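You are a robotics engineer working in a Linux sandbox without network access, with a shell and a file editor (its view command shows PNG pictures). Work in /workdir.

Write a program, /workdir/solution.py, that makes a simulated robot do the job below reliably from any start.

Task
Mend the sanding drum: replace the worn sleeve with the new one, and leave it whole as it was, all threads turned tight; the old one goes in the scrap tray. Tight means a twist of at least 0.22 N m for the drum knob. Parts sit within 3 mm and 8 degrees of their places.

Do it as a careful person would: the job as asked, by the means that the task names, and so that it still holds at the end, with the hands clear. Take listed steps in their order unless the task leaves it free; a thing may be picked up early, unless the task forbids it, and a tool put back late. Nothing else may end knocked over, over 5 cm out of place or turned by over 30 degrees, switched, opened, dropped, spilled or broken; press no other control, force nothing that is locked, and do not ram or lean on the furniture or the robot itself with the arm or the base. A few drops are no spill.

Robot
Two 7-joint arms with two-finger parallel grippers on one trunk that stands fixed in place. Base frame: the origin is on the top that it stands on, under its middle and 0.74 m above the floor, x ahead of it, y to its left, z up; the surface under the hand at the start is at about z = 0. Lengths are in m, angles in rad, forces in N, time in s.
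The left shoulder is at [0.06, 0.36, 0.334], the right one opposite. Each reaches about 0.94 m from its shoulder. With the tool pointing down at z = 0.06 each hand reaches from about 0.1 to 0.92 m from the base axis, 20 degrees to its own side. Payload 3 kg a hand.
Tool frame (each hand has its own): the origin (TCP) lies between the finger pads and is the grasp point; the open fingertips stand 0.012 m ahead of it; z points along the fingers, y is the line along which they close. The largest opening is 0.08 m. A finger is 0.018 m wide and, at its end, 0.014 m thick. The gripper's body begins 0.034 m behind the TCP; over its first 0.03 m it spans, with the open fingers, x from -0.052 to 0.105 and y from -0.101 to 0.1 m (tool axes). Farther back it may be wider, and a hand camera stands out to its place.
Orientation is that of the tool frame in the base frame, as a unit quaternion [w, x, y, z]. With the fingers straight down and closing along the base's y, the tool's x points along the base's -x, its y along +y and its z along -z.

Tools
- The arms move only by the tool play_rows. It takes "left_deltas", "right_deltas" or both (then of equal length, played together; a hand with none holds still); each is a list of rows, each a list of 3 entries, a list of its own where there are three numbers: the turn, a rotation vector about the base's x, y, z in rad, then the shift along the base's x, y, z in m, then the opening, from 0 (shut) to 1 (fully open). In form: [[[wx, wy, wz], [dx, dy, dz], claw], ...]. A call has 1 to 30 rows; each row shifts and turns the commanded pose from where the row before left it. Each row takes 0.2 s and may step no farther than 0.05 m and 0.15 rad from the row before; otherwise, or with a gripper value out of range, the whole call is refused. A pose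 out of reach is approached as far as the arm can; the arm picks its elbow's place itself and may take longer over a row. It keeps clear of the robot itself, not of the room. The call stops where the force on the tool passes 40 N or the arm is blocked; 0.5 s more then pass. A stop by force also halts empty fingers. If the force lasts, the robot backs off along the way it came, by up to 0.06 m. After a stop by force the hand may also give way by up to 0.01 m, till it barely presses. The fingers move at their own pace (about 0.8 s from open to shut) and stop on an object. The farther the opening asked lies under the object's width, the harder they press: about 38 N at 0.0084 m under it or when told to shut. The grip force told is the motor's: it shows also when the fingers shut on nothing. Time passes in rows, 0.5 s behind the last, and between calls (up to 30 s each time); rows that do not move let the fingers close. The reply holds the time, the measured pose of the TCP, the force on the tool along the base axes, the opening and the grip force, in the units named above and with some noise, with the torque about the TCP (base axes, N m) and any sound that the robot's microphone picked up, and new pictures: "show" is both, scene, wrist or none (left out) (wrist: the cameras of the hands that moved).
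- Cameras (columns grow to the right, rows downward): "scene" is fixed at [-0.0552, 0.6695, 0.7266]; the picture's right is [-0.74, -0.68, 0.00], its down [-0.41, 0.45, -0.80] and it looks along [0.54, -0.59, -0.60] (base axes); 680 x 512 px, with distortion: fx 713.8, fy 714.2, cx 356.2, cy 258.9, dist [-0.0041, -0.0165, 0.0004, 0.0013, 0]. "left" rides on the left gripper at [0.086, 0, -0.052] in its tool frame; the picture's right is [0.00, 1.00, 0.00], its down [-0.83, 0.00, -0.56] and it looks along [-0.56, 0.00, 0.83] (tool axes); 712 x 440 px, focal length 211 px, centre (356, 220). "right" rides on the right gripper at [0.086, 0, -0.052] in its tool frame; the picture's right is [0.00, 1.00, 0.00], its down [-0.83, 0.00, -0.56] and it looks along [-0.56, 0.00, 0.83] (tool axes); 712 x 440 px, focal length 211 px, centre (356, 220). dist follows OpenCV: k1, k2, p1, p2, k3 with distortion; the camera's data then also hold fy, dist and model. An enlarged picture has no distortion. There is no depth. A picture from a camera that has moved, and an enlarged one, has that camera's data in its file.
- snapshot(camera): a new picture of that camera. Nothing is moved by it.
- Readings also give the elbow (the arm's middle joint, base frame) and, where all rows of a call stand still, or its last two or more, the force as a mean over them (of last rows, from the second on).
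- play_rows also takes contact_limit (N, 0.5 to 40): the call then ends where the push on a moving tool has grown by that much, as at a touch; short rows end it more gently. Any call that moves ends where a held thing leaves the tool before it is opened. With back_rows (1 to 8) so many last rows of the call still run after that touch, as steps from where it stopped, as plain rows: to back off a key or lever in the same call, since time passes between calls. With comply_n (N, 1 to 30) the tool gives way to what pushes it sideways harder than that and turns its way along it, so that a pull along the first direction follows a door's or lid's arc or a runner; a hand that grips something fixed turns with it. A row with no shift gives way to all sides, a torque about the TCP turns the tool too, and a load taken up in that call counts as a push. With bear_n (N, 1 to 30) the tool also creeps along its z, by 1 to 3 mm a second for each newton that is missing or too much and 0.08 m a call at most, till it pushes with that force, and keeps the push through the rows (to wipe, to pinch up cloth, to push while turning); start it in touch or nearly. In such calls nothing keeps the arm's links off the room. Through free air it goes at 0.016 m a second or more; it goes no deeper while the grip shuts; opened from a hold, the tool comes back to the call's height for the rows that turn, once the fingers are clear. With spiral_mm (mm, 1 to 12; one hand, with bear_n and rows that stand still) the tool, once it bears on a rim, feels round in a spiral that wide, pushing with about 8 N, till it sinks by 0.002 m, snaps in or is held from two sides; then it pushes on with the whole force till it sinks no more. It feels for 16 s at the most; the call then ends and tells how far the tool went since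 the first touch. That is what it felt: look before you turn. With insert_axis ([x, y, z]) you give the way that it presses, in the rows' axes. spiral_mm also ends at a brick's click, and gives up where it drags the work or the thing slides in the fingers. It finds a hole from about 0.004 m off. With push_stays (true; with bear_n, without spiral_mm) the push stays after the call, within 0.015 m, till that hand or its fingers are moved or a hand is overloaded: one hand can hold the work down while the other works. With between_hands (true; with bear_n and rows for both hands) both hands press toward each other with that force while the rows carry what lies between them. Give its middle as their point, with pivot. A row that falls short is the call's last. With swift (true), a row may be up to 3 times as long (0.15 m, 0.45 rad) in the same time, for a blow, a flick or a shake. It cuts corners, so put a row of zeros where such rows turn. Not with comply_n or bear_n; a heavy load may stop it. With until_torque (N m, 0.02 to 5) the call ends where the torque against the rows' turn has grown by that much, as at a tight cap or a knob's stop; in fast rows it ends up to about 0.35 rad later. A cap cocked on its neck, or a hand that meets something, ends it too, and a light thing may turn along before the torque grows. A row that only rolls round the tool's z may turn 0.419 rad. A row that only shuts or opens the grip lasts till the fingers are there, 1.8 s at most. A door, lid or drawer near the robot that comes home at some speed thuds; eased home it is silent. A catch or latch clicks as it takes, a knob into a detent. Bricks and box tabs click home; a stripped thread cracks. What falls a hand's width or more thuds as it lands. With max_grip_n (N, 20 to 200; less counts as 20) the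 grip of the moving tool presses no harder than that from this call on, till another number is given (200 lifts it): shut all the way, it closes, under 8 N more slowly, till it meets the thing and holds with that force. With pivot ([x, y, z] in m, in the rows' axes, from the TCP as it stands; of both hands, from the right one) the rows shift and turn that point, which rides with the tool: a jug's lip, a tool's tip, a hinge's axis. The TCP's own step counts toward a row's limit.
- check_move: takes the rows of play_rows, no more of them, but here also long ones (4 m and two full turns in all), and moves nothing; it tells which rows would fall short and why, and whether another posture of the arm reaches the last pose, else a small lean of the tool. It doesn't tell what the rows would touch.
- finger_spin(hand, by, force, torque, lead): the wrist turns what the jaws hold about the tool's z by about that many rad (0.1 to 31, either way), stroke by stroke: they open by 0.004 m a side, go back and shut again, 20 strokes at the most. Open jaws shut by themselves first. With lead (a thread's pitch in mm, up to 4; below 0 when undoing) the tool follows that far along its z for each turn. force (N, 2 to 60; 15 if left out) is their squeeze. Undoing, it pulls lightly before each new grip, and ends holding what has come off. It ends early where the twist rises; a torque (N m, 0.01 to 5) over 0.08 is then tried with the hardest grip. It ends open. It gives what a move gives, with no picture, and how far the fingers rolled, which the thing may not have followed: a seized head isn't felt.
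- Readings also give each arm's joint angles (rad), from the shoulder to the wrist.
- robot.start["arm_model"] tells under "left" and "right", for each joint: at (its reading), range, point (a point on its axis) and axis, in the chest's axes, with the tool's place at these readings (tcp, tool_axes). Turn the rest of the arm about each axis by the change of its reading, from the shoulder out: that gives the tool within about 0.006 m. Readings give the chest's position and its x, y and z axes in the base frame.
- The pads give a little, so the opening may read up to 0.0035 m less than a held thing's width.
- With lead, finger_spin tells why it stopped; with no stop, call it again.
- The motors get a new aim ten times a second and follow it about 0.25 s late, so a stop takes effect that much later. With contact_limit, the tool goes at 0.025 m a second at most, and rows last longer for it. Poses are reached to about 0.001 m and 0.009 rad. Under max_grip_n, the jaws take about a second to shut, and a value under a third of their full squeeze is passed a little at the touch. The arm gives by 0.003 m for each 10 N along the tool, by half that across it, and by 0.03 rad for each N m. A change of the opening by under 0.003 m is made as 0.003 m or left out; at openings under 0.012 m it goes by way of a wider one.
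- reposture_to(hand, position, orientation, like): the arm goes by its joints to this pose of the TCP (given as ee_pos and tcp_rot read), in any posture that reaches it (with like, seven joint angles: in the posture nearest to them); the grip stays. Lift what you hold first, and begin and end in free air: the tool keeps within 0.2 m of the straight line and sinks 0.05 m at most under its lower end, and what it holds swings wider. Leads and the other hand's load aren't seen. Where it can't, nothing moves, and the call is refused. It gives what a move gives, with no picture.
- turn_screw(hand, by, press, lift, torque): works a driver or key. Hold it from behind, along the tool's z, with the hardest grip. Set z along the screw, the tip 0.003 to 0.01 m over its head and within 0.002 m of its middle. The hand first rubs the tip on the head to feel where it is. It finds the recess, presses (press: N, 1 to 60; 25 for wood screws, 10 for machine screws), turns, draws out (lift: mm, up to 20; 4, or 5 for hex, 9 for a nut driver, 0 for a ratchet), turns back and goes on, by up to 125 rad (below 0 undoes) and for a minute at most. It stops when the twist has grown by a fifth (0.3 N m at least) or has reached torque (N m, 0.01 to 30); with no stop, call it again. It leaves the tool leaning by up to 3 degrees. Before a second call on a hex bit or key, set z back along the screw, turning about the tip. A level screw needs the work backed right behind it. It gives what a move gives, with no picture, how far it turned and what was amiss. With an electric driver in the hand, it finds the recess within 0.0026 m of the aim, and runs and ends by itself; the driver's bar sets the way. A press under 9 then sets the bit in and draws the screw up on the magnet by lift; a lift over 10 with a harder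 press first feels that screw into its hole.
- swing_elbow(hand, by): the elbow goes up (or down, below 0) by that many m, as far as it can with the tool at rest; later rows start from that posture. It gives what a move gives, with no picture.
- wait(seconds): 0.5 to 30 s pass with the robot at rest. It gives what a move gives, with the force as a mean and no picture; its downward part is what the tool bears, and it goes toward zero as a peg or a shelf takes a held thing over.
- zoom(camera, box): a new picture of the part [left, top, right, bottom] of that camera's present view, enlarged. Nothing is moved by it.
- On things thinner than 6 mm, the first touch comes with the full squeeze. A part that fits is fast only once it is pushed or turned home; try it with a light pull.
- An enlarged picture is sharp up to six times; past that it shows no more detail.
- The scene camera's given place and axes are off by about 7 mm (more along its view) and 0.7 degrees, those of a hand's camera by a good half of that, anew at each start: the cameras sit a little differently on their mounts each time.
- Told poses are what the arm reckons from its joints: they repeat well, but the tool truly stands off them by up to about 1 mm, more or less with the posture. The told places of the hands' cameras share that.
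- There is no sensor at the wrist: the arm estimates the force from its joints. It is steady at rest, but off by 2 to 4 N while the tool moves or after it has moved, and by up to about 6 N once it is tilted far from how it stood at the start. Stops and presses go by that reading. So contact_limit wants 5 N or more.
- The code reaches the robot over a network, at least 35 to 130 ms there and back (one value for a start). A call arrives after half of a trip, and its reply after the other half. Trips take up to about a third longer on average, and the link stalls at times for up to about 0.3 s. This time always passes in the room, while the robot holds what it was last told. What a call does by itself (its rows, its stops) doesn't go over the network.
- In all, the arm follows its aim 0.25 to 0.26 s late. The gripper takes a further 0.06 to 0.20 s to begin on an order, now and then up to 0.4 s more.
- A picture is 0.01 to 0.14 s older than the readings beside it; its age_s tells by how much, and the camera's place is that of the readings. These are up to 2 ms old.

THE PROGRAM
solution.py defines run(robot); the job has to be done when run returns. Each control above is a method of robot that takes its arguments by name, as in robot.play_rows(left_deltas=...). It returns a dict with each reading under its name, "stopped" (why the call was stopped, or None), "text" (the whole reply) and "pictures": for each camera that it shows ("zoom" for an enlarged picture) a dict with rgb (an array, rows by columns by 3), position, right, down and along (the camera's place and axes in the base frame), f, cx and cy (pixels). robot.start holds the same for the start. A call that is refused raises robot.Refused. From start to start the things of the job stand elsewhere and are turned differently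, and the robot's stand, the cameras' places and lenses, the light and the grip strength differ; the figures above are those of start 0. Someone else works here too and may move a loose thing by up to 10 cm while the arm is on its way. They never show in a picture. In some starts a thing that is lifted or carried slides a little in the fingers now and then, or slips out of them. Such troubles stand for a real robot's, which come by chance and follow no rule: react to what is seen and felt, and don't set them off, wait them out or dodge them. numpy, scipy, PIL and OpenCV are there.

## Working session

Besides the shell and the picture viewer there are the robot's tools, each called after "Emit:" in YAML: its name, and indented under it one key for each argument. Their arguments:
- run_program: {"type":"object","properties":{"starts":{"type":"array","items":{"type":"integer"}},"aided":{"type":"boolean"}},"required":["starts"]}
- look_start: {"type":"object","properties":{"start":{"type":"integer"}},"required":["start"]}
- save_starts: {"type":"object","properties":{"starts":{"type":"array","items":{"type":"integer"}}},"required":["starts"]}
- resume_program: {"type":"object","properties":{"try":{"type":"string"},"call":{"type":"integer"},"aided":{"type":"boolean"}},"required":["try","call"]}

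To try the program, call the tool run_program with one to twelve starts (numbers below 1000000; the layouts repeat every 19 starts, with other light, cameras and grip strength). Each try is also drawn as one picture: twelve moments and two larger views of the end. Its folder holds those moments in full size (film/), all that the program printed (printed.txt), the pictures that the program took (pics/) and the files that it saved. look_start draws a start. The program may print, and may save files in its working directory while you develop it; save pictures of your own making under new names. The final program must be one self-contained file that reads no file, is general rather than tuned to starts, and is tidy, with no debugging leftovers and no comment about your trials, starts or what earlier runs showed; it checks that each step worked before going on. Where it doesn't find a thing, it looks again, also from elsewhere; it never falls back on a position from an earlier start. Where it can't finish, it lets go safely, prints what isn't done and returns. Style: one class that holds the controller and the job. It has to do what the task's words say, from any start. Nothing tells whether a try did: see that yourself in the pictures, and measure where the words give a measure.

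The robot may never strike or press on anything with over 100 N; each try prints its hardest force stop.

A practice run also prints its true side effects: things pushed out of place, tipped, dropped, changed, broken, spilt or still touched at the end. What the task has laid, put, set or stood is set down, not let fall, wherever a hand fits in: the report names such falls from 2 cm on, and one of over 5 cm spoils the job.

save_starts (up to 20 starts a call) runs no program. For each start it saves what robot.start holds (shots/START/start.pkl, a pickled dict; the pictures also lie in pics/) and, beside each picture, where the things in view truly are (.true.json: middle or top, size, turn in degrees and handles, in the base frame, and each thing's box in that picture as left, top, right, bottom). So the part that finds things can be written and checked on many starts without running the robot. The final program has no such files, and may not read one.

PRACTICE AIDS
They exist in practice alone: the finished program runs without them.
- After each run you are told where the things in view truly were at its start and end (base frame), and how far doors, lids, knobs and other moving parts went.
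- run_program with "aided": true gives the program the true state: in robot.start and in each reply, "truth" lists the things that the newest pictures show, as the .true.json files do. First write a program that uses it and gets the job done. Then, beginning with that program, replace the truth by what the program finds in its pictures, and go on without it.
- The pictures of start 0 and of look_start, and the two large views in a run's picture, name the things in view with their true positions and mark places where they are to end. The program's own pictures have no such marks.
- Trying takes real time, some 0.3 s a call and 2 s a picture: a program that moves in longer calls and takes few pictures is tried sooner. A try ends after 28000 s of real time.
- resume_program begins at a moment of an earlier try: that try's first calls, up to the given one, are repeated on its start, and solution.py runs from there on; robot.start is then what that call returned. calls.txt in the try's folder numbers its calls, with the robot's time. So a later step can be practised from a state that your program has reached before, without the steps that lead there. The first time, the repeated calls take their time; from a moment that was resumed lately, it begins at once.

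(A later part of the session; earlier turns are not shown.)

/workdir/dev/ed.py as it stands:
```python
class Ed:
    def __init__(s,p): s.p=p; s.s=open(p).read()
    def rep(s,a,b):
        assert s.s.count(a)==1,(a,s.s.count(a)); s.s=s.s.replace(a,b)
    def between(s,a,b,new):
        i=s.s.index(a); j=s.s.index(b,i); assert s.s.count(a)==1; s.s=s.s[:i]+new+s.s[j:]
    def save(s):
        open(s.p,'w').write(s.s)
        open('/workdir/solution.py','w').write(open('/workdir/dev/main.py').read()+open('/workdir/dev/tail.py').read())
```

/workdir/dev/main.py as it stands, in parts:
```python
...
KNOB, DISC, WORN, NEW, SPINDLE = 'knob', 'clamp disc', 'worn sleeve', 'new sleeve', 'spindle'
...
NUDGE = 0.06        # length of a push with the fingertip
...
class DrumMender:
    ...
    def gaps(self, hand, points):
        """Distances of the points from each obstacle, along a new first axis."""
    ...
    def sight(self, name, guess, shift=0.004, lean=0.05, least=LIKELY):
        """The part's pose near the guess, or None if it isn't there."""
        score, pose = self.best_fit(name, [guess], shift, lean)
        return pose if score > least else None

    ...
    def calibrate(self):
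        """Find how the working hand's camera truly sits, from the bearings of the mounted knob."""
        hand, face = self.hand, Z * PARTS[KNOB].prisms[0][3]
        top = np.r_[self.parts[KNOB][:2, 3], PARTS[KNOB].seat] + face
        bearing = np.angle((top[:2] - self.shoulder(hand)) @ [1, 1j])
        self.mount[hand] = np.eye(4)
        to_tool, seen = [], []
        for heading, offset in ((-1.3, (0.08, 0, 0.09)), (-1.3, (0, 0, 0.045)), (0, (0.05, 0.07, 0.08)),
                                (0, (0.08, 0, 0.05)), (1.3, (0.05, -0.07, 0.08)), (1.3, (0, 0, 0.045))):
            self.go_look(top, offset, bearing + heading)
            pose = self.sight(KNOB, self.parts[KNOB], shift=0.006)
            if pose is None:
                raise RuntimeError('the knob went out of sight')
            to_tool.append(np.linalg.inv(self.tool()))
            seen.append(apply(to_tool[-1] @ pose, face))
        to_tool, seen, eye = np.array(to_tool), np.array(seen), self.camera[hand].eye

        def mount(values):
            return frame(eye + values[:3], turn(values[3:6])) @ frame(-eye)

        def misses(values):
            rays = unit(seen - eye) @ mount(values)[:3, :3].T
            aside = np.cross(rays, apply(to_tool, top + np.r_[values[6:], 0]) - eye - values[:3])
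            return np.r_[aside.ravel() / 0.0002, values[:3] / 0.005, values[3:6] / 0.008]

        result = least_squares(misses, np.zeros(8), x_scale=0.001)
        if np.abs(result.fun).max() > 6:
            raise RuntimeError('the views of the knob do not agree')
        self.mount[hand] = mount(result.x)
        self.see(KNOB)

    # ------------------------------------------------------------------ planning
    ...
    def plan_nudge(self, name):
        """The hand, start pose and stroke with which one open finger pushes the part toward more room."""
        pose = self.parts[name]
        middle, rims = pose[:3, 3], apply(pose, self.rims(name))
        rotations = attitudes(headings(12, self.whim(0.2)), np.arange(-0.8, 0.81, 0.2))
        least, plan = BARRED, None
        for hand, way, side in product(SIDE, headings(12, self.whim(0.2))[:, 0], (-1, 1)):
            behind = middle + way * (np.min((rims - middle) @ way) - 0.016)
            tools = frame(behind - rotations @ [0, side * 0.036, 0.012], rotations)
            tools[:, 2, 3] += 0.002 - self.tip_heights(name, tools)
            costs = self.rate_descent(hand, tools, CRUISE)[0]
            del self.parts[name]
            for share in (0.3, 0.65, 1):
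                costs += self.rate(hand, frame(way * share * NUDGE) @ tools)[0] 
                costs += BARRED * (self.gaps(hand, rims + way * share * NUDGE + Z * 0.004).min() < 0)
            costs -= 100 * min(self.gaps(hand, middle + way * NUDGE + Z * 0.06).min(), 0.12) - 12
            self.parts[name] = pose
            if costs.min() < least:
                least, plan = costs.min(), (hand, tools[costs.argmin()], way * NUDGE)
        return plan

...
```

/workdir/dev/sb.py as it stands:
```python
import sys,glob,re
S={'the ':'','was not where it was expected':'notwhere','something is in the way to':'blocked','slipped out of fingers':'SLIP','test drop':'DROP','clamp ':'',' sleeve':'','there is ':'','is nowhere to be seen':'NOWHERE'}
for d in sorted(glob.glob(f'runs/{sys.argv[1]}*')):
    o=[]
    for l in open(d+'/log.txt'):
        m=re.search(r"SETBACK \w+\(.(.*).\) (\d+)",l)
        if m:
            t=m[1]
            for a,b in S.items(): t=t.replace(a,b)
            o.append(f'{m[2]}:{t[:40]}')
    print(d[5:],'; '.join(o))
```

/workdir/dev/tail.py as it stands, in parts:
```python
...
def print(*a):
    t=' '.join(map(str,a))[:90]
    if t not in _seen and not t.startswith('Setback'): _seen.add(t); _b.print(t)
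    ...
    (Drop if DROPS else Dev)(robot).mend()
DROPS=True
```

```bash
cd /workdir && sed -n 146,215p runs/048_start3213/log.txt | sed -e 's/ q \[[^]]*\]//' | cut -c1-250 | grep -v "settled\|repost" | head -60; sed -n 66,84p runs/048_start3222/log.txt | grep "sight\|SETB" | cut -c1-170
```

```text
313   c play_r r {'contact_limit': 6} [0.2609, -0.0137, 0.1729] w 0.0363 F [-0.6, 1.8, -0.5] ['stopped in row 2 (right hand): the force on the tool changed by as much as was asked; the commanded pose now l']
314   c play_r r  [0.2609, -0.0137, 0.1729] w 0.0363 F [-0.6, -0.1, -1.1] ['stopped in row 2 (right hand): the torque grew by the amount asked; the commanded pose is now the measured one']
315   c play_r r {'contact_limit': 6} [0.2607, -0.0139, 0.1729] w 0.0363 F [-1.0, -1.3, -0.8] ['stopped in row 2 (right hand): the force on the tool changed by as much as was asked; the commanded pose now l']
337   c finger r {'by': -31} [0.261, -0.0134, 0.1791] w 0.0363 F [-0.6, 1.3, -0.8] ['fingers rolled: -5.934', 'strokes: 3', 'stopped: it has come off its thread and is still held']
338   c play_r r  [0.2606, -0.0141, 0.2572] w 0.0 F [-1.4, 0.6, -0.2] ['stopped in row 4 (right hand): the held thing left the tool; the commanded pose is now the measured one']
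340   c play_r r  [0.2606, -0.014, 0.257] w 0.0577 F [-1.4, 0.4, -0.3] 
340 SETBACK RuntimeError('the knob slipped out of the fingers') 0
348   c play_r r  [0.2797, -0.0123, 0.2706] w 0.0577 F [0.0, 0.4, -0.8] 
348 map [('drum base', [0.256, -0.012], 70)] missed []
349   c play_r r  [0.2764, -0.0114, 0.2504] w 0.0577 F [-0.1, 0.7, -0.6] 
349 sight 29 knob  2 0.79  ([0.2608, -0.0147, 0.1614], 1.2) d [ 4.8 -2.7  6.9] err [ 0.2 -0.7  0.6] truetilt 0
349 sight 30 knob  1 0.78  ([0.2608, -0.0146, 0.1614], 1.1) d [ 4.8 -2.6 -7.1] err [ 0.2 -0.6  0.6] truetilt 0
349 TAKE knob right [ 0.261 -0.015  0.173] lean 0.0 yaw 0.07
351   c play_r r  [0.2765, -0.0114, 0.2505] w 0.0577 F [-0.1, 0.6, -0.9] 
353   c play_r r  [0.2613, -0.0155, 0.2317] w 0.0577 F [-0.8, 2.1, -0.9] 
353 sight 31 knob  1 0.81  ([0.2612, -0.0145, 0.1614], 1.0) d [0.4 0.3 0.1] err [-0.1 -0.5  0.6] truetilt 0
354   c play_r r  [0.2608, -0.0143, 0.2319] w 0.0577 F [-0.1, 1.0, -0.4] 
357   c play_r r {'contact_limit': 7} [0.2607, -0.0137, 0.1735] w 0.0577 F [-0.7, 1.8, -0.6] 
358   c play_r r {'contact_limit': 7} [0.2615, -0.0153, 0.1734] w 0.0577 F [-0.6, 0.9, -0.7] 
359   c play_r r {'contact_limit': 7} [0.2609, -0.0141, 0.1724] w 0.0577 F [-0.4, 0.8, -0.7] 
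360   c play_r r {'contact_limit': 7} [0.2617, -0.0144, 0.1733] w 0.0577 F [-0.4, 1.2, -0.5] 
360 sight 32 knob  1 0.77  ([0.2613, -0.0146, 0.1619], 0.2) d [ 0.1 -0.2  0.5] err [-0.3 -0.7  0.1] truetilt 0
362   c play_r r {'max_grip_n': 200} [0.2617, -0.0141, 0.1733] w 0.0363 F [-0.5, 0.9, -0.4] 
362   c play_r r {'contact_limit': 6} [0.2616, -0.0143, 0.1733] w 0.0363 F [-1.1, 0.3, -0.4] ['stopped in row 2 (right hand): the force on the tool changed by as much as was asked; the commanded pose now l']
364   c play_r r  [0.2617, -0.0145, 0.1733] w 0.0363 F [0.2, -1.1, -1.0] ['stopped in row 2 (right hand): the torque grew by the amount asked; the commanded pose is now the measured one']
364   c play_r r {'contact_limit': 6} [0.2617, -0.0145, 0.1735] w 0.0363 F [-0.2, 0.4, -1.5] ['stopped in row 2 (right hand): the force on the tool changed by as much as was asked; the commanded pose now l']
366   c play_r r  [0.2618, -0.0146, 0.1733] w 0.0363 F [-1.3, 1.3, -0.5] 
367   c play_r r {'contact_limit': 6} [0.2622, -0.0143, 0.1853] w 0.0363 F [-0.9, 1.3, -0.8] 
369   c play_r r  [0.2618, -0.0145, 0.2269] w 0.03 F [-1.0, 2.5, -0.3] 
371   c play_r r  [0.2618, -0.0145, 0.2269] w 0.0581 F [-1.0, 2.8, 0.0] 
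371 SETBACK RuntimeError('the knob slipped out of the fingers') 1
373   c play_r r  [0.2753, -0.0072, 0.2703] w 0.0581 F [-0.5, 1.9, -0.6] 
373 map [('drum base', [0.256, -0.016], 70)] missed []
375   c play_r r  [0.2759, -0.0148, 0.2498] w 0.0581 F [-0.6, 2.3, -0.6] 
375 sight 33 knob  2 0.84  ([0.2613, -0.0154, 0.1613], 0.8) d [5.3 0.6 6.8] err [-0.3 -0.4  0.7] truetilt 0
375 sight 34 knob  1 0.83  ([0.2613, -0.0154, 0.1612], 0.8) d [ 5.3  0.6 -7.3] err [-0.3 -0.4  0.8] truetilt 0
375 TAKE knob right [ 0.261 -0.015  0.173] lean 0.0 yaw 0.48
377   c play_r r  [0.2759, -0.0148, 0.25] w 0.0581 F [-0.3, 2.2, -0.8] 
379   c play_r r  [0.262, -0.0162, 0.2323] w 0.0581 F [-0.6, 1.8, -0.2] 
379 sight 35 knob  1 0.80  ([0.2612, -0.0153, 0.1614], 1.0) d [-0.2  0.1  0.1] err [ 0.  -0.4  0.6] truetilt 0
380   c play_r r  [0.2608, -0.0146, 0.2325] w 0.0581 F [-1.1, 0.5, -0.6] 
384   c play_r r {'contact_limit': 7} [0.2608, -0.015, 0.1725] w 0.0581 F [-0.2, 1.4, 0.0] 
384 sight 36 knob  1 0.78  ([0.261, -0.0157, 0.1622], 0.7) d [-0.2 -0.4  0.8] err [ 0.4 -0.6 -0.2] truetilt 0
385   c play_r r {'contact_limit': 7} [0.2607, -0.016, 0.1737] w 0.0581 F [-0.1, 1.7, -0.6] 
387   c play_r r {'max_grip_n': 200} [0.2605, -0.0156, 0.1739] w 0.0363 F [-1.5, 3.9, -0.9] 
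388   c play_r r {'contact_limit': 6} [0.2605, -0.0156, 0.1739] w 0.0363 F [-0.7, 2.3, -1.2] ['stopped in row 2 (right hand): the force on the tool changed by as much as was asked; the commanded pose now l']
389   c play_r r  [0.2605, -0.0161, 0.1738] w 0.0363 F [-0.5, 0.8, 0.1] ['stopped in row 2 (right hand): the torque grew by the amount asked; the commanded pose is now the measured one']
390   c play_r r {'contact_limit': 6} [0.2605, -0.0161, 0.1738] w 0.0363 F [0.0, 1.3, -0.2] ['stopped in row 2 (right hand): the force on the tool changed by as much as was asked; the commanded pose now l']
391   c play_r r  [0.2606, -0.0162, 0.1738] w 0.0363 F [0.4, 1.8, -0.9] ['stopped in row 3 (right hand): the torque grew by the amount asked; the commanded pose is now the measured one']
392   c play_r r {'contact_limit': 6} [0.2606, -0.0162, 0.1738] w 0.0363 F [0.4, 2.0, -0.8] ['stopped in row 2 (right hand): the force on the tool changed by as much as was asked; the commanded pose now l']
393   c play_r r  [0.2609, -0.0162, 0.1738] w 0.0363 F [1.7, 2.2, -0.4] ['stopped in row 3 (right hand): the torque grew by the amount asked; the commanded pose is now the measured one']
394   c play_r r {'contact_limit': 6} [0.2608, -0.0162, 0.1738] w 0.0363 F [1.2, 1.9, -1.0] ['stopped in row 2 (right hand): the force on the tool changed by as much as was asked; the commanded pose now l']
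395   c play_r r  [0.2609, -0.0162, 0.1738] w 0.0363 F [-0.5, 1.3, -0.9] ['stopped in row 3 (right hand): the torque grew by the amount asked; the commanded pose is now the measured one']
396   c play_r r {'contact_limit': 6} [0.2606, -0.0167, 0.1855] w 0.0363 F [-1.0, 1.7, -1.2] 
398   c play_r r  [0.2605, -0.0166, 0.2264] w 0.0363 F [0.1, 1.6, -1.2] 
403   c play_r r  [0.3904, 0.0446, 0.0799] w 0.0363 F [-0.2, 1.7, 0.0] 
403 sight 37 knob held 1 0.79  ([0.3904, 0.0439, 0.0687], 0.2) d [-0.2 -0.3  0.5] err [ 0.5 -0.3 -0.7] truetilt 0
404   c play_r r  [0.3891, 0.0452, 0.0599] w 0.0363 F [-1.0, 1.2, -0.3] 
405   c play_r r  [0.3902, 0.0454, 0.0599] w 0.0363 F [-0.5, 1.4, -0.6] 
405 LOWER knob table [0.3902 0.0447 0.0487] hold [-0.3 -0.6 11.2] [-0.01 -0.   -1.  ]
85 sight 14 knob  1 0.84  ([0.3716, -0.0875, 0.1604], 0.8) d [ 8.2 -1.6  0.6] err [ 5.1 -9.6 -6.4] truetilt 0
87 sight 15 knob  1 0.88  ([0.3717, -0.0875, 0.1595], 0.4) d [ 8.3 -1.6 -0.3] err [ 5.1 -9.6 -5.5] truetilt 0
90 sight 16 knob  1 0.35 FAIL ([0.362, -0.0912, 0.1573], 2.3) d [-1.4 -5.3 -2.5] err [ 9.7 12.5 -3.3] truetilt 0
90 SETBACK RuntimeError('the knob went out of sight') 0
109 sight 17 knob  2 0.77  ([0.3632, -0.086, 0.16], 1.1) d [ 3.2 -2.   5.5] err [ 5.7 -9.  -6.1] truetilt 0
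```

```bash
cd /workdir && sed -i 's/^DROPS=True/DROPS=False/' dev/tail.py && cat > /tmp/e.py <<'EOF'
import sys; sys.path.insert(0,'dev')
from ed import Ed
e=Ed('dev/main.py')
e.rep("        to_tool, seen = [], []\n","        pose, to_tool, seen = self.parts[KNOB], [], []\n")
e.rep("pose = self.sight(KNOB, self.parts[KNOB], shift=0.006)","pose = self.sight(KNOB, pose, shift=0.008)")
e.rep("""        self.mount[hand] = mount(result.x)
""","""        self.mount[hand] = mount(result.x)
        self.parts[KNOB][:3, 3] = top + np.r_[result.x[6:], 0] - face
""")
e.rep("""            costs -= 100 * min(self.gaps(hand, middle + way * NUDGE + Z * 0.06).min(), 0.12) - 12
""","""            end = middle + way * NUDGE
            room = min(self.gaps(hand, end + Z * 0.06).min(), end[0] - 0.08)
            costs += 100 * max(0.12 - room, 0)
""")
e.save()
EOF
python3 /tmp/e.py; tail -1 solution.py
```

```text
DROPS=False
```

Emit:
run_program:
  starts: [3230,3231,3232,3233,3234,3235,3236,3237,3241,3242,3246,3248]

```text
start 3230: the program ran to its end; ended at 797 s after 368 calls; force stops 0; side effects: none; picture: runs/049_start3230/film.png
truly, at the start (base frame, m): sanding drum middle [0.337, 0.106, 0.075], turned -105.0 degrees; new sleeve middle [0.43, 0.374, 0.047], turned -113.0 degrees; clamp disc middle [0.337, 0.106, 0.132], turned -105.0 degrees; drum knob middle [0.337, 0.106, 0.154], turned -105.0 degrees; worn sleeve middle [0.337, 0.106, 0.09], turned -105.0 degrees; scrap tray top [0.329, -0.14, 0.004], turned 90.0 degrees; leaflet middle [0.571, -0.002, 0.133], turned -98.0 degrees; spares board middle [0.343, 0.373, 0.012], turned -116.0 degrees; scrap tray middle [0.329, -0.14, 0.018], turned -90.0 degrees
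truly, at the end (base frame, m): sanding drum middle [0.336, 0.106, 0.075], turned -105.0 degrees; new sleeve middle [0.336, 0.106, 0.09], turned -159.0 degrees; clamp disc middle [0.337, 0.106, 0.132], turned -60.0 degrees; drum knob middle [0.336, 0.106, 0.154], turned -59.0 degrees; worn sleeve middle [0.328, -0.14, 0.042], turned 60.0 degrees; scrap tray top [0.33, -0.14, 0.004], turned 90.0 degrees; spares board middle [0.343, 0.373, 0.012], turned -116.0 degrees
The drum is mended.

start 3231: the program ran to its end; ended at 839 s after 397 calls; force stops 0; side effects: none; picture: runs/049_start3231/film.png
truly, at the start (base frame, m): sanding drum middle [0.311, -0.015, 0.075], turned -76.0 degrees; new sleeve middle [0.333, 0.236, 0.047], turned 69.0 degrees; clamp disc middle [0.311, -0.015, 0.132], turned -76.0 degrees; drum knob middle [0.311, -0.015, 0.154], turned -76.0 degrees; worn sleeve middle [0.311, -0.015, 0.09], turned -76.0 degrees; scrap tray top [0.299, -0.303, 0.004], turned 73.0 degrees; leaflet middle [0.541, 0.077, 0.133], turned -99.0 degrees; spares board middle [0.297, 0.246, 0.012], turned -90.0 degrees; scrap tray middle [0.299, -0.303, 0.018], turned -107.0 degrees
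truly, at the end (base frame, m): sanding drum middle [0.311, -0.018, 0.075], turned -76.0 degrees; new sleeve middle [0.31, -0.018, 0.09], turned 68.0 degrees; clamp disc middle [0.311, -0.018, 0.132], turned -151.0 degrees; drum knob middle [0.311, -0.018, 0.154], turned 153.0 degrees; worn sleeve middle [0.319, -0.285, 0.042], turned 52.0 degrees; scrap tray top [0.3, -0.303, 0.004], turned 73.0 degrees; scrap tray middle [0.3, -0.303, 0.018], turned -107.0 degrees
The drum is mended.

start 3232: the program ran to its end; ended at 817 s after 355 calls; force stops 0; side effects: none; picture: runs/049_start3232/film.png
truly, at the start (base frame, m): sanding drum middle [0.261, -0.011, 0.075], turned -113.0 degrees; new sleeve middle [0.427, 0.171, 0.021], turned -87.0 degrees; clamp disc middle [0.261, -0.011, 0.132], turned -113.0 degrees; drum knob middle [0.261, -0.011, 0.154], turned -113.0 degrees; worn sleeve middle [0.261, -0.011, 0.09], turned -113.0 degrees; scrap tray top [0.319, -0.254, 0.004], turned 97.0 degrees; leaflet middle [0.551, -0.088, 0.133], turned -88.0 degrees; scrap tray middle [0.319, -0.254, 0.018], turned -83.0 degrees; spares board middle [0.276, 0.224, 0.012], turned -83.0 degrees
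truly, at the end (base frame, m): sanding drum middle [0.254, -0.012, 0.075], turned -113.0 degrees; new sleeve middle [0.254, -0.012, 0.09], turned -102.0 degrees; clamp disc middle [0.254, -0.011, 0.132], turned -68.0 degrees; drum knob middle [0.254, -0.012, 0.154], turned 167.0 degrees; worn sleeve middle [0.317, -0.256, 0.042], turned -132.0 degrees; scrap tray top [0.319, -0.254, 0.004], turned 97.0 degrees
The drum is mended.

start 3233: the program ran to its end; ended at 834 s after 390 calls; force stops 0; side effects: none; picture: runs/049_start3233/film.png
truly, at the start (base frame, m): sanding drum middle [0.33, 0.022, 0.075], turned -111.0 degrees; new sleeve middle [0.293, 0.261, 0.047], turned -169.0 degrees; clamp disc middle [0.33, 0.022, 0.132], turned -111.0 degrees; drum knob middle [0.33, 0.022, 0.154], turned -111.0 degrees; worn sleeve middle [0.33, 0.022, 0.09], turned -111.0 degrees; scrap tray top [0.343, -0.244, 0.004], turned 88.0 degrees; scrap tray middle [0.343, -0.244, 0.018], turned -92.0 degrees; spares board middle [0.321, 0.263, 0.012], turned -97.0 degrees; leaflet middle [0.563, 0.036, 0.133], turned -84.0 degrees
truly, at the end (base frame, m): sanding drum middle [0.329, 0.022, 0.075], turned -111.0 degrees; new sleeve middle [0.329, 0.022, 0.09], turned 131.0 degrees; clamp disc middle [0.329, 0.022, 0.132], turned 142.0 degrees; worn sleeve middle [0.344, -0.245, 0.042], turned 120.0 degrees; scrap tray top [0.343, -0.245, 0.004], turned 88.0 degrees
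The drum is mended.

start 3234: the program ran to its end; ended at 900 s after 423 calls; force stops 0; side effects: none; picture: runs/049_start3234/film.png
truly, at the start (base frame, m): sanding drum middle [0.274, 0.143, 0.075], turned -139.0 degrees; new sleeve middle [0.366, 0.205, 0.021], turned 34.0 degrees; clamp disc middle [0.274, 0.143, 0.132], turned -139.0 degrees; drum knob middle [0.274, 0.143, 0.154], turned -139.0 degrees; worn sleeve middle [0.274, 0.143, 0.09], turned -139.0 degrees; scrap tray top [0.353, -0.139, 0.004], turned 68.0 degrees; leaflet middle [0.575, 0.018, 0.133], turned -86.0 degrees; scrap tray middle [0.353, -0.139, 0.018], turned -112.0 degrees; spares board middle [0.332, 0.362, 0.012], turned -80.0 degrees
truly, at the end (base frame, m): sanding drum middle [0.273, 0.137, 0.075], turned -137.0 degrees; new sleeve middle [0.273, 0.137, 0.09], turned 79.0 degrees; clamp disc middle [0.273, 0.138, 0.132], turned 164.0 degrees; drum knob middle [0.273, 0.137, 0.154], turned 40.0 degrees; worn sleeve middle [0.352, -0.138, 0.042], turned -168.0 degrees; scrap tray top [0.353, -0.139, 0.004], turned 68.0 degrees; spares board middle [0.332, 0.362, 0.012], turned -80.0 degrees
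The drum is mended.

start 3235: the program ran to its end; ended at 790 s after 380 calls; force stops 0; side effects: none; picture: runs/049_start3235/film.png
truly, at the start (base frame, m): sanding drum middle [0.388, 0.079, 0.075], turned -102.0 degrees; new sleeve middle [0.387, 0.348, 0.047], turned 150.0 degrees; clamp disc middle [0.388, 0.079, 0.132], turned -102.0 degrees; drum knob middle [0.388, 0.079, 0.154], turned -102.0 degrees; worn sleeve middle [0.388, 0.079, 0.09], turned -102.0 degrees; scrap tray top [0.324, -0.197, 0.004], turned 69.0 degrees; spares board middle [0.314, 0.315, 0.012], turned -76.0 degrees; scrap tray middle [0.324, -0.197, 0.018], turned -111.0 degrees; leaflet middle [0.6, 0.061, 0.133], turned -89.0 degrees
truly, at the end (base frame, m): sanding drum middle [0.386, 0.077, 0.075], turned -102.0 degrees; new sleeve middle [0.385, 0.077, 0.09], turned -127.0 degrees; clamp disc middle [0.386, 0.076, 0.132], turned 55.0 degrees; drum knob middle [0.386, 0.077, 0.154], turned -125.0 degrees; worn sleeve middle [0.324, -0.196, 0.042], turned -84.0 degrees; scrap tray top [0.324, -0.197, 0.004], turned 69.0 degrees; spares board middle [0.314, 0.315, 0.012], turned -76.0 degrees
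The drum is mended.

start 3236: the program ran to its end; ended at 797 s after 364 calls; force stops 0; side effects: none; picture: runs/049_start3236/film.png
truly, at the start (base frame, m): sanding drum middle [0.273, -0.043, 0.075], turned -135.0 degrees; new sleeve middle [0.483, 0.251, 0.021], turned 98.0 degrees; clamp disc middle [0.273, -0.043, 0.132], turned -135.0 degrees; drum knob middle [0.273, -0.043, 0.154], turned -135.0 degrees; worn sleeve middle [0.273, -0.043, 0.09], turned -135.0 degrees; scrap tray top [0.354, -0.359, 0.004], turned 84.0 degrees; leaflet middle [0.6, -0.195, 0.133], turned -87.0 degrees; scrap tray middle [0.354, -0.359, 0.018], turned -96.0 degrees; spares board middle [0.344, 0.209, 0.012], turned -82.0 degrees
truly, at the end (base frame, m): sanding drum middle [0.272, -0.042, 0.075], turned -135.0 degrees; new sleeve middle [0.272, -0.042, 0.09], turned -64.0 degrees; clamp disc middle [0.272, -0.043, 0.132], turned 134.0 degrees; drum knob middle [0.272, -0.042, 0.154], turned 157.0 degrees; worn sleeve middle [0.367, -0.336, 0.042], turned -165.0 degrees; scrap tray top [0.354, -0.359, 0.004], turned 84.0 degrees; scrap tray middle [0.354, -0.359, 0.018], turned -96.0 degrees
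The drum is mended.

start 3237: the program ran to its end; ended at 842 s after 391 calls; force stops 0; side effects: none; picture: runs/049_start3237/film.png
truly, at the start (base frame, m): sanding drum middle [0.274, 0.002, 0.075], turned -114.0 degrees; new sleeve middle [0.314, 0.285, 0.047], turned -149.0 degrees; clamp disc middle [0.274, 0.002, 0.132], turned -114.0 degrees; drum knob middle [0.274, 0.002, 0.154], turned -114.0 degrees; worn sleeve middle [0.274, 0.002, 0.09], turned -114.0 degrees; scrap tray top [0.266, -0.315, 0.004], turned 85.0 degrees; leaflet middle [0.535, -0.031, 0.133], turned -90.0 degrees; scrap tray middle [0.266, -0.315, 0.018], turned -95.0 degrees; spares board middle [0.253, 0.264, 0.012], turned -92.0 degrees
truly, at the end (base frame, m): sanding drum middle [0.272, 0.002, 0.075], turned -114.0 degrees; new sleeve middle [0.272, 0.002, 0.09], turned -97.0 degrees; clamp disc middle [0.272, 0.003, 0.132], turned -157.0 degrees; drum knob middle [0.272, 0.002, 0.154], turned -101.0 degrees; worn sleeve middle [0.27, -0.316, 0.042], turned -75.0 degrees; scrap tray top [0.266, -0.316, 0.004], turned 85.0 degrees; scrap tray middle [0.266, -0.316, 0.018], turned -95.0 degrees
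The drum is mended.

start 3241: the program ran to its end; ended at 798 s after 375 calls; force stops 0; side effects: none; picture: runs/049_start3241/film.png
truly, at the start (base frame, m): sanding drum middle [0.369, -0.077, 0.075], turned -58.0 degrees; new sleeve middle [0.366, 0.094, 0.021], turned -157.0 degrees; clamp disc middle [0.369, -0.077, 0.132], turned -58.0 degrees; drum knob middle [0.369, -0.077, 0.154], turned -58.0 degrees; worn sleeve middle [0.369, -0.077, 0.09], turned -58.0 degrees; scrap tray top [0.296, -0.313, 0.004], turned 78.0 degrees; leaflet middle [0.6, -0.007, 0.133], turned -90.0 degrees; spares board middle [0.301, 0.242, 0.012], turned -111.0 degrees; scrap tray middle [0.296, -0.313, 0.018], turned -102.0 degrees
truly, at the end (base frame, m): sanding drum middle [0.369, -0.078, 0.075], turned -58.0 degrees; new sleeve middle [0.369, -0.079, 0.09], turned -117.0 degrees; clamp disc middle [0.369, -0.079, 0.132], turned -47.0 degrees; drum knob middle [0.369, -0.078, 0.154], turned -102.0 degrees; worn sleeve middle [0.297, -0.312, 0.042], turned -48.0 degrees; scrap tray top [0.296, -0.313, 0.004], turned 78.0 degrees; scrap tray middle [0.296, -0.313, 0.018], turned -102.0 degrees
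The drum is mended.

start 3242: the program ran to its end; ended at 871 s after 393 calls; force stops 0; side effects: none; picture: runs/049_start3242/film.png
truly, at the start (base frame, m): sanding drum middle [0.235, 0.035, 0.075], turned -73.0 degrees; new sleeve middle [0.341, 0.091, 0.021], turned -127.0 degrees; clamp disc middle [0.235, 0.035, 0.132], turned -73.0 degrees; drum knob middle [0.235, 0.035, 0.154], turned -73.0 degrees; worn sleeve middle [0.235, 0.035, 0.09], turned -73.0 degrees; scrap tray top [0.333, -0.227, 0.004], turned 103.0 degrees; leaflet middle [0.535, 0.069, 0.133], turned -92.0 degrees; spares board middle [0.299, 0.284, 0.012], turned -96.0 degrees; scrap tray middle [0.333, -0.227, 0.018], turned -77.0 degrees
truly, at the end (base frame, m): sanding drum middle [0.232, 0.028, 0.075], turned -73.0 degrees; clamp disc middle [0.232, 0.027, 0.132], turned 178.0 degrees; drum knob middle [0.232, 0.028, 0.154], turned -173.0 degrees; worn sleeve middle [0.333, -0.228, 0.042], turned -96.0 degrees; scrap tray top [0.333, -0.228, 0.004], turned 103.0 degrees; spares board middle [0.299, 0.284, 0.012], turned -96.0 degrees
The drum is mended.

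start 3246: the program ran to its end; ended at 742 s after 359 calls; force stops 0; side effects: none; picture: runs/049_start3246/film.png
truly, at the start (base frame, m): sanding drum middle [0.247, 0.098, 0.075], turned -116.0 degrees; new sleeve middle [0.334, 0.298, 0.047], turned -174.0 degrees; clamp disc middle [0.247, 0.098, 0.132], turned -116.0 degrees; drum knob middle [0.247, 0.098, 0.154], turned -116.0 degrees; worn sleeve middle [0.247, 0.098, 0.09], turned -116.0 degrees; scrap tray top [0.373, -0.211, 0.004], turned 81.0 degrees; scrap tray middle [0.373, -0.211, 0.018], turned -99.0 degrees; leaflet middle [0.593, 0.182, 0.133], turned -76.0 degrees; spares board middle [0.327, 0.31, 0.012], turned -85.0 degrees
truly, at the end (base frame, m): sanding drum middle [0.246, 0.095, 0.075], turned -116.0 degrees; new sleeve middle [0.247, 0.094, 0.09], turned -78.0 degrees; clamp disc middle [0.247, 0.094, 0.132], turned -151.0 degrees; drum knob middle [0.246, 0.095, 0.154], turned 92.0 degrees; worn sleeve middle [0.376, -0.208, 0.042], turned -167.0 degrees; scrap tray top [0.373, -0.211, 0.004], turned 81.0 degrees; spares board middle [0.327, 0.31, 0.012], turned -85.0 degrees
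The drum is mended.

start 3248: the program ran to its end; ended at 812 s after 367 calls; force stops 0; side effects: none; picture: runs/049_start3248/film.png
truly, at the start (base frame, m): sanding drum middle [0.423, 0.055, 0.075], turned -65.0 degrees; new sleeve middle [0.359, 0.174, 0.021], turned -176.0 degrees; clamp disc middle [0.423, 0.055, 0.132], turned -65.0 degrees; drum knob middle [0.423, 0.055, 0.154], turned -65.0 degrees; worn sleeve middle [0.423, 0.055, 0.09], turned -65.0 degrees; scrap tray top [0.369, -0.168, 0.004], turned 103.0 degrees; spares board middle [0.35, 0.319, 0.012], turned -88.0 degrees; leaflet middle [0.636, 0.118, 0.133], turned -94.0 degrees; scrap tray middle [0.369, -0.168, 0.018], turned -77.0 degrees
truly, at the end (base frame, m): sanding drum middle [0.421, 0.055, 0.075], turned -65.0 degrees; new sleeve middle [0.421, 0.055, 0.09], turned 153.0 degrees; clamp disc middle [0.422, 0.055, 0.132], turned -83.0 degrees; drum knob middle [0.421, 0.055, 0.154], turned 155.0 degrees; worn sleeve middle [0.368, -0.168, 0.042], turned -8.0 degrees; scrap tray top [0.37, -0.168, 0.004], turned 103.0 degrees; spares board middle [0.35, 0.319, 0.012], turned -88.0 degrees
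The drum is mended.
```

```bash
cd /workdir && python3 dev/sb.py 049 | cut -c1-300; cp dev/main.py dev/main_v3_ok.py; cat > dev/end.py <<'EOF'
import sys,glob,re
for d in sorted(glob.glob(f'runs/{sys.argv[1]}*')):
    L=open(d+'/log.txt').read().split('\n')
    f=[l for l in L if 'finger' in l and "'by': 31" in l]
    sp=sum('spiral' in l for l in L)
    print(d[5:],'spirals',sp,'spins',len(f),re.sub(r'.*strokes','strokes',f[-1])[:120] if f else '')
EOF
python3 dev/end.py 049
```

```text
049_start3230 0:knob notwhere
049_start3231 0:knob notwhere
049_start3232 0:new has swung in fingers
049_start3233 0:disc SLIP
049_start3234 0:disc SLIP; 1:new notwhere
049_start3235 
049_start3236 
049_start3237 0:new notwhere
049_start3241 0:disc notwhere
049_start3242 0:knob SLIP
049_start3246 
049_start3248 0:new SLIP
049_start3230 spirals 1 spins 2 strokes: 8', 'stopped: the twist at the wrist rose to the torque asked for']
049_start3231 spirals 2 spins 2 strokes: 8', 'stopped: the twist at the wrist rose to the torque asked for']
049_start3232 spirals 2 spins 2 strokes: 8', 'stopped: the twist at the wrist rose to the torque asked for']
049_start3233 spirals 0 spins 2 strokes: 8', 'stopped: the twist at the wrist rose to the torque asked for']
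049_start3234 spirals 2 spins 3 strokes: 3', 'stopped: the twist at the wrist rose to the torque asked for']
049_start3235 spirals 0 spins 2 strokes: 8', 'stopped: the twist at the wrist rose to the torque asked for']
049_start3236 spirals 1 spins 2 strokes: 8', 'stopped: the twist at the wrist rose to the torque asked for']
049_start3237 spirals 0 spins 2 strokes: 8', 'stopped: the twist at the wrist rose to the torque asked for']
049_start3241 spirals 0 spins 2 strokes: 8', 'stopped: the twist at the wrist rose to the torque asked for']
049_start3242 spirals 1 spins 2 strokes: 8', 'stopped: the twist at the wrist rose to the torque asked for']
049_start3246 spirals 0 spins 2 strokes: 8', 'stopped: the twist at the wrist rose to the torque asked for']
049_start3248 spirals 1 spins 2 strokes: 8', 'stopped: the twist at the wrist rose to the torque asked for']
```

```bash
cd /workdir && grep -n "STEP\|SETBACK\|TAKE\|LOWER\|lowered\|sight.*new" runs/049_start3232/log.txt | sed -n '/new sleeve., .drum/,/clamp disc., .drum/p' | cut -c1-150; python3 -m pyflakes dev/main.py 2>&1 | head; awk 'length>120' dev/main.py | wc -l; grep -n "truth\|open(\|pickle\|trial\|start [0-9]" dev/main.py
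```

```text
239:450 STEP bring ('new sleeve', 'drum') real 338
240:450 TAKE new sleeve left [0.396 0.168 0.026] lean 0.7 yaw -3.09
247:462 sight 39 new sleeve  1 0.96  ([0.4271, 0.171, 0.0218], 90.7) d [-0.3  1.1  0.8] 
254:469 sight 40 new sleeve  1 0.94  ([0.4276, 0.1712, 0.0221], 90.4) d [0.4 0.2 0.2] 
267:485 sight 41 new sleeve held 1 0.43 FAIL ([0.4506, 0.2232, 0.0924], 5.8) d [ 0.7 -7.8  5.1] 
268:485 sight 42 new sleeve held 10 0.78  ([0.4386, 0.2053, 0.0905], 27.4) d [-11.3 -25.7   3.3] 
269:485 SETBACK RuntimeError('the new sleeve has swung in the fingers') 0
278:503 sight 44 new sleeve held 1 0.84  ([0.2593, -0.0116, 0.2141], 0.7) d [ 0.6 -0.3 -2.8] 
282:505 LOWER new sleeve drum [ 0.2589 -0.0106  0.1965] hold [ 1.3 -0.4 45. ] [-0.39 -0.01 -0.92]
285:514 lowered short -0.8
288:517 sight 45 new sleeve  1 0.87  ([0.2585, -0.0096, 0.0902], 0.5) d [ 0.3 -1.4  1.1] 
289:517 STEP bring ('clamp disc', 'drum') real 403
python3.13: No module named pyflakes
0
```

```bash
cd /workdir && python3 - <<'EOF'
import ast,re
src=open('dev/main.py').read(); t=ast.parse(src)
names=[n.name for n in ast.walk(t) if isinstance(n,ast.FunctionDef)]
for n in t.body:
    if isinstance(n,ast.Assign): names+=[x.id for g in n.targets for x in ast.walk(g) if isinstance(x,ast.Name)]
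print([n for n in names if len(re.findall(r'\b'+n+r'\b',src))<2])
EOF
sed -n 38,56p dev/main.py; sed -n '/def plan_nudge/,/return plan/p' dev/main.py; cp dev/main.py solution.py; wc -l solution.py
```

```text
['__init__']
                             seat=0.1, perches=[], hue=0.4, rests=[]),
}
# Length, width and height; of the leaflet, the strip along its foot.
FIXTURES = {LEAFLET: (0.45, 0.04, 0), BASE: (0.17, 0.11, 0.012), TRAY: (0.15, 0.12, 0.035), BOARD: (0.16, 0.16, 0.009)}
TRAY_FLOOR = 0.004
STUD_TOP = 0.15
PITCH_MM = 1.25
TIGHT = 0.35        # twist given to the knob, N m
OPENING = 0.058     # between the open fingers
HOVER = 0.06        # height over a grasp from which the part is looked at
SAG = 0.02          # how far a held part may have slid down in the fingers
NUDGE = 0.06        # length of a push with the fingertip
CRUISE = 0.12       # least height of the TCP on its way
HEADROOM = 0.28     # greatest height of the TCP
BARRED = 100        # cost of a pose that can't be taken
ROUNDS = 16         # most goes at one step of the job
MAYBE, LIKELY, FOUND, SURE = 0.5, 0.6, 0.65, 0.7    # shares of a part's outline that show
SCALE = 4000        # pixels per metre in a close-up
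CELL = 0.004        # cell size of the map of the table
    def plan_nudge(self, name):
        """The hand, start pose and stroke with which one open finger pushes the part toward more room."""
        pose = self.parts[name]
        middle, rims = pose[:3, 3], apply(pose, self.rims(name))
        rotations = attitudes(headings(12, self.whim(0.2)), np.arange(-0.8, 0.81, 0.2))
        least, plan = BARRED, None
        for hand, way, side in product(SIDE, headings(12, self.whim(0.2))[:, 0], (-1, 1)):
            behind = middle + way * (np.min((rims - middle) @ way) - 0.016)
            tools = frame(behind - rotations @ [0, side * 0.036, 0.012], rotations)
            tools[:, 2, 3] += 0.002 - self.tip_heights(name, tools)
            costs = self.rate_descent(hand, tools, CRUISE)[0]
            del self.parts[name]
            for share in (0.3, 0.65, 1):
                costs += self.rate(hand, frame(way * share * NUDGE) @ tools)[0] 
                costs += BARRED * (self.gaps(hand, rims + way * share * NUDGE + Z * 0.004).min() < 0)
            end = middle + way * NUDGE
            room = min(self.gaps(hand, end + Z * 0.06).min(), end[0] - 0.08)
            costs += 100 * max(0.12 - room, 0)
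            self.parts[name] = pose
            if costs.min() < least:
                least, plan = costs.min(), (hand, tools[costs.argmin()], way * NUDGE)
        return plan
1207 solution.py
```

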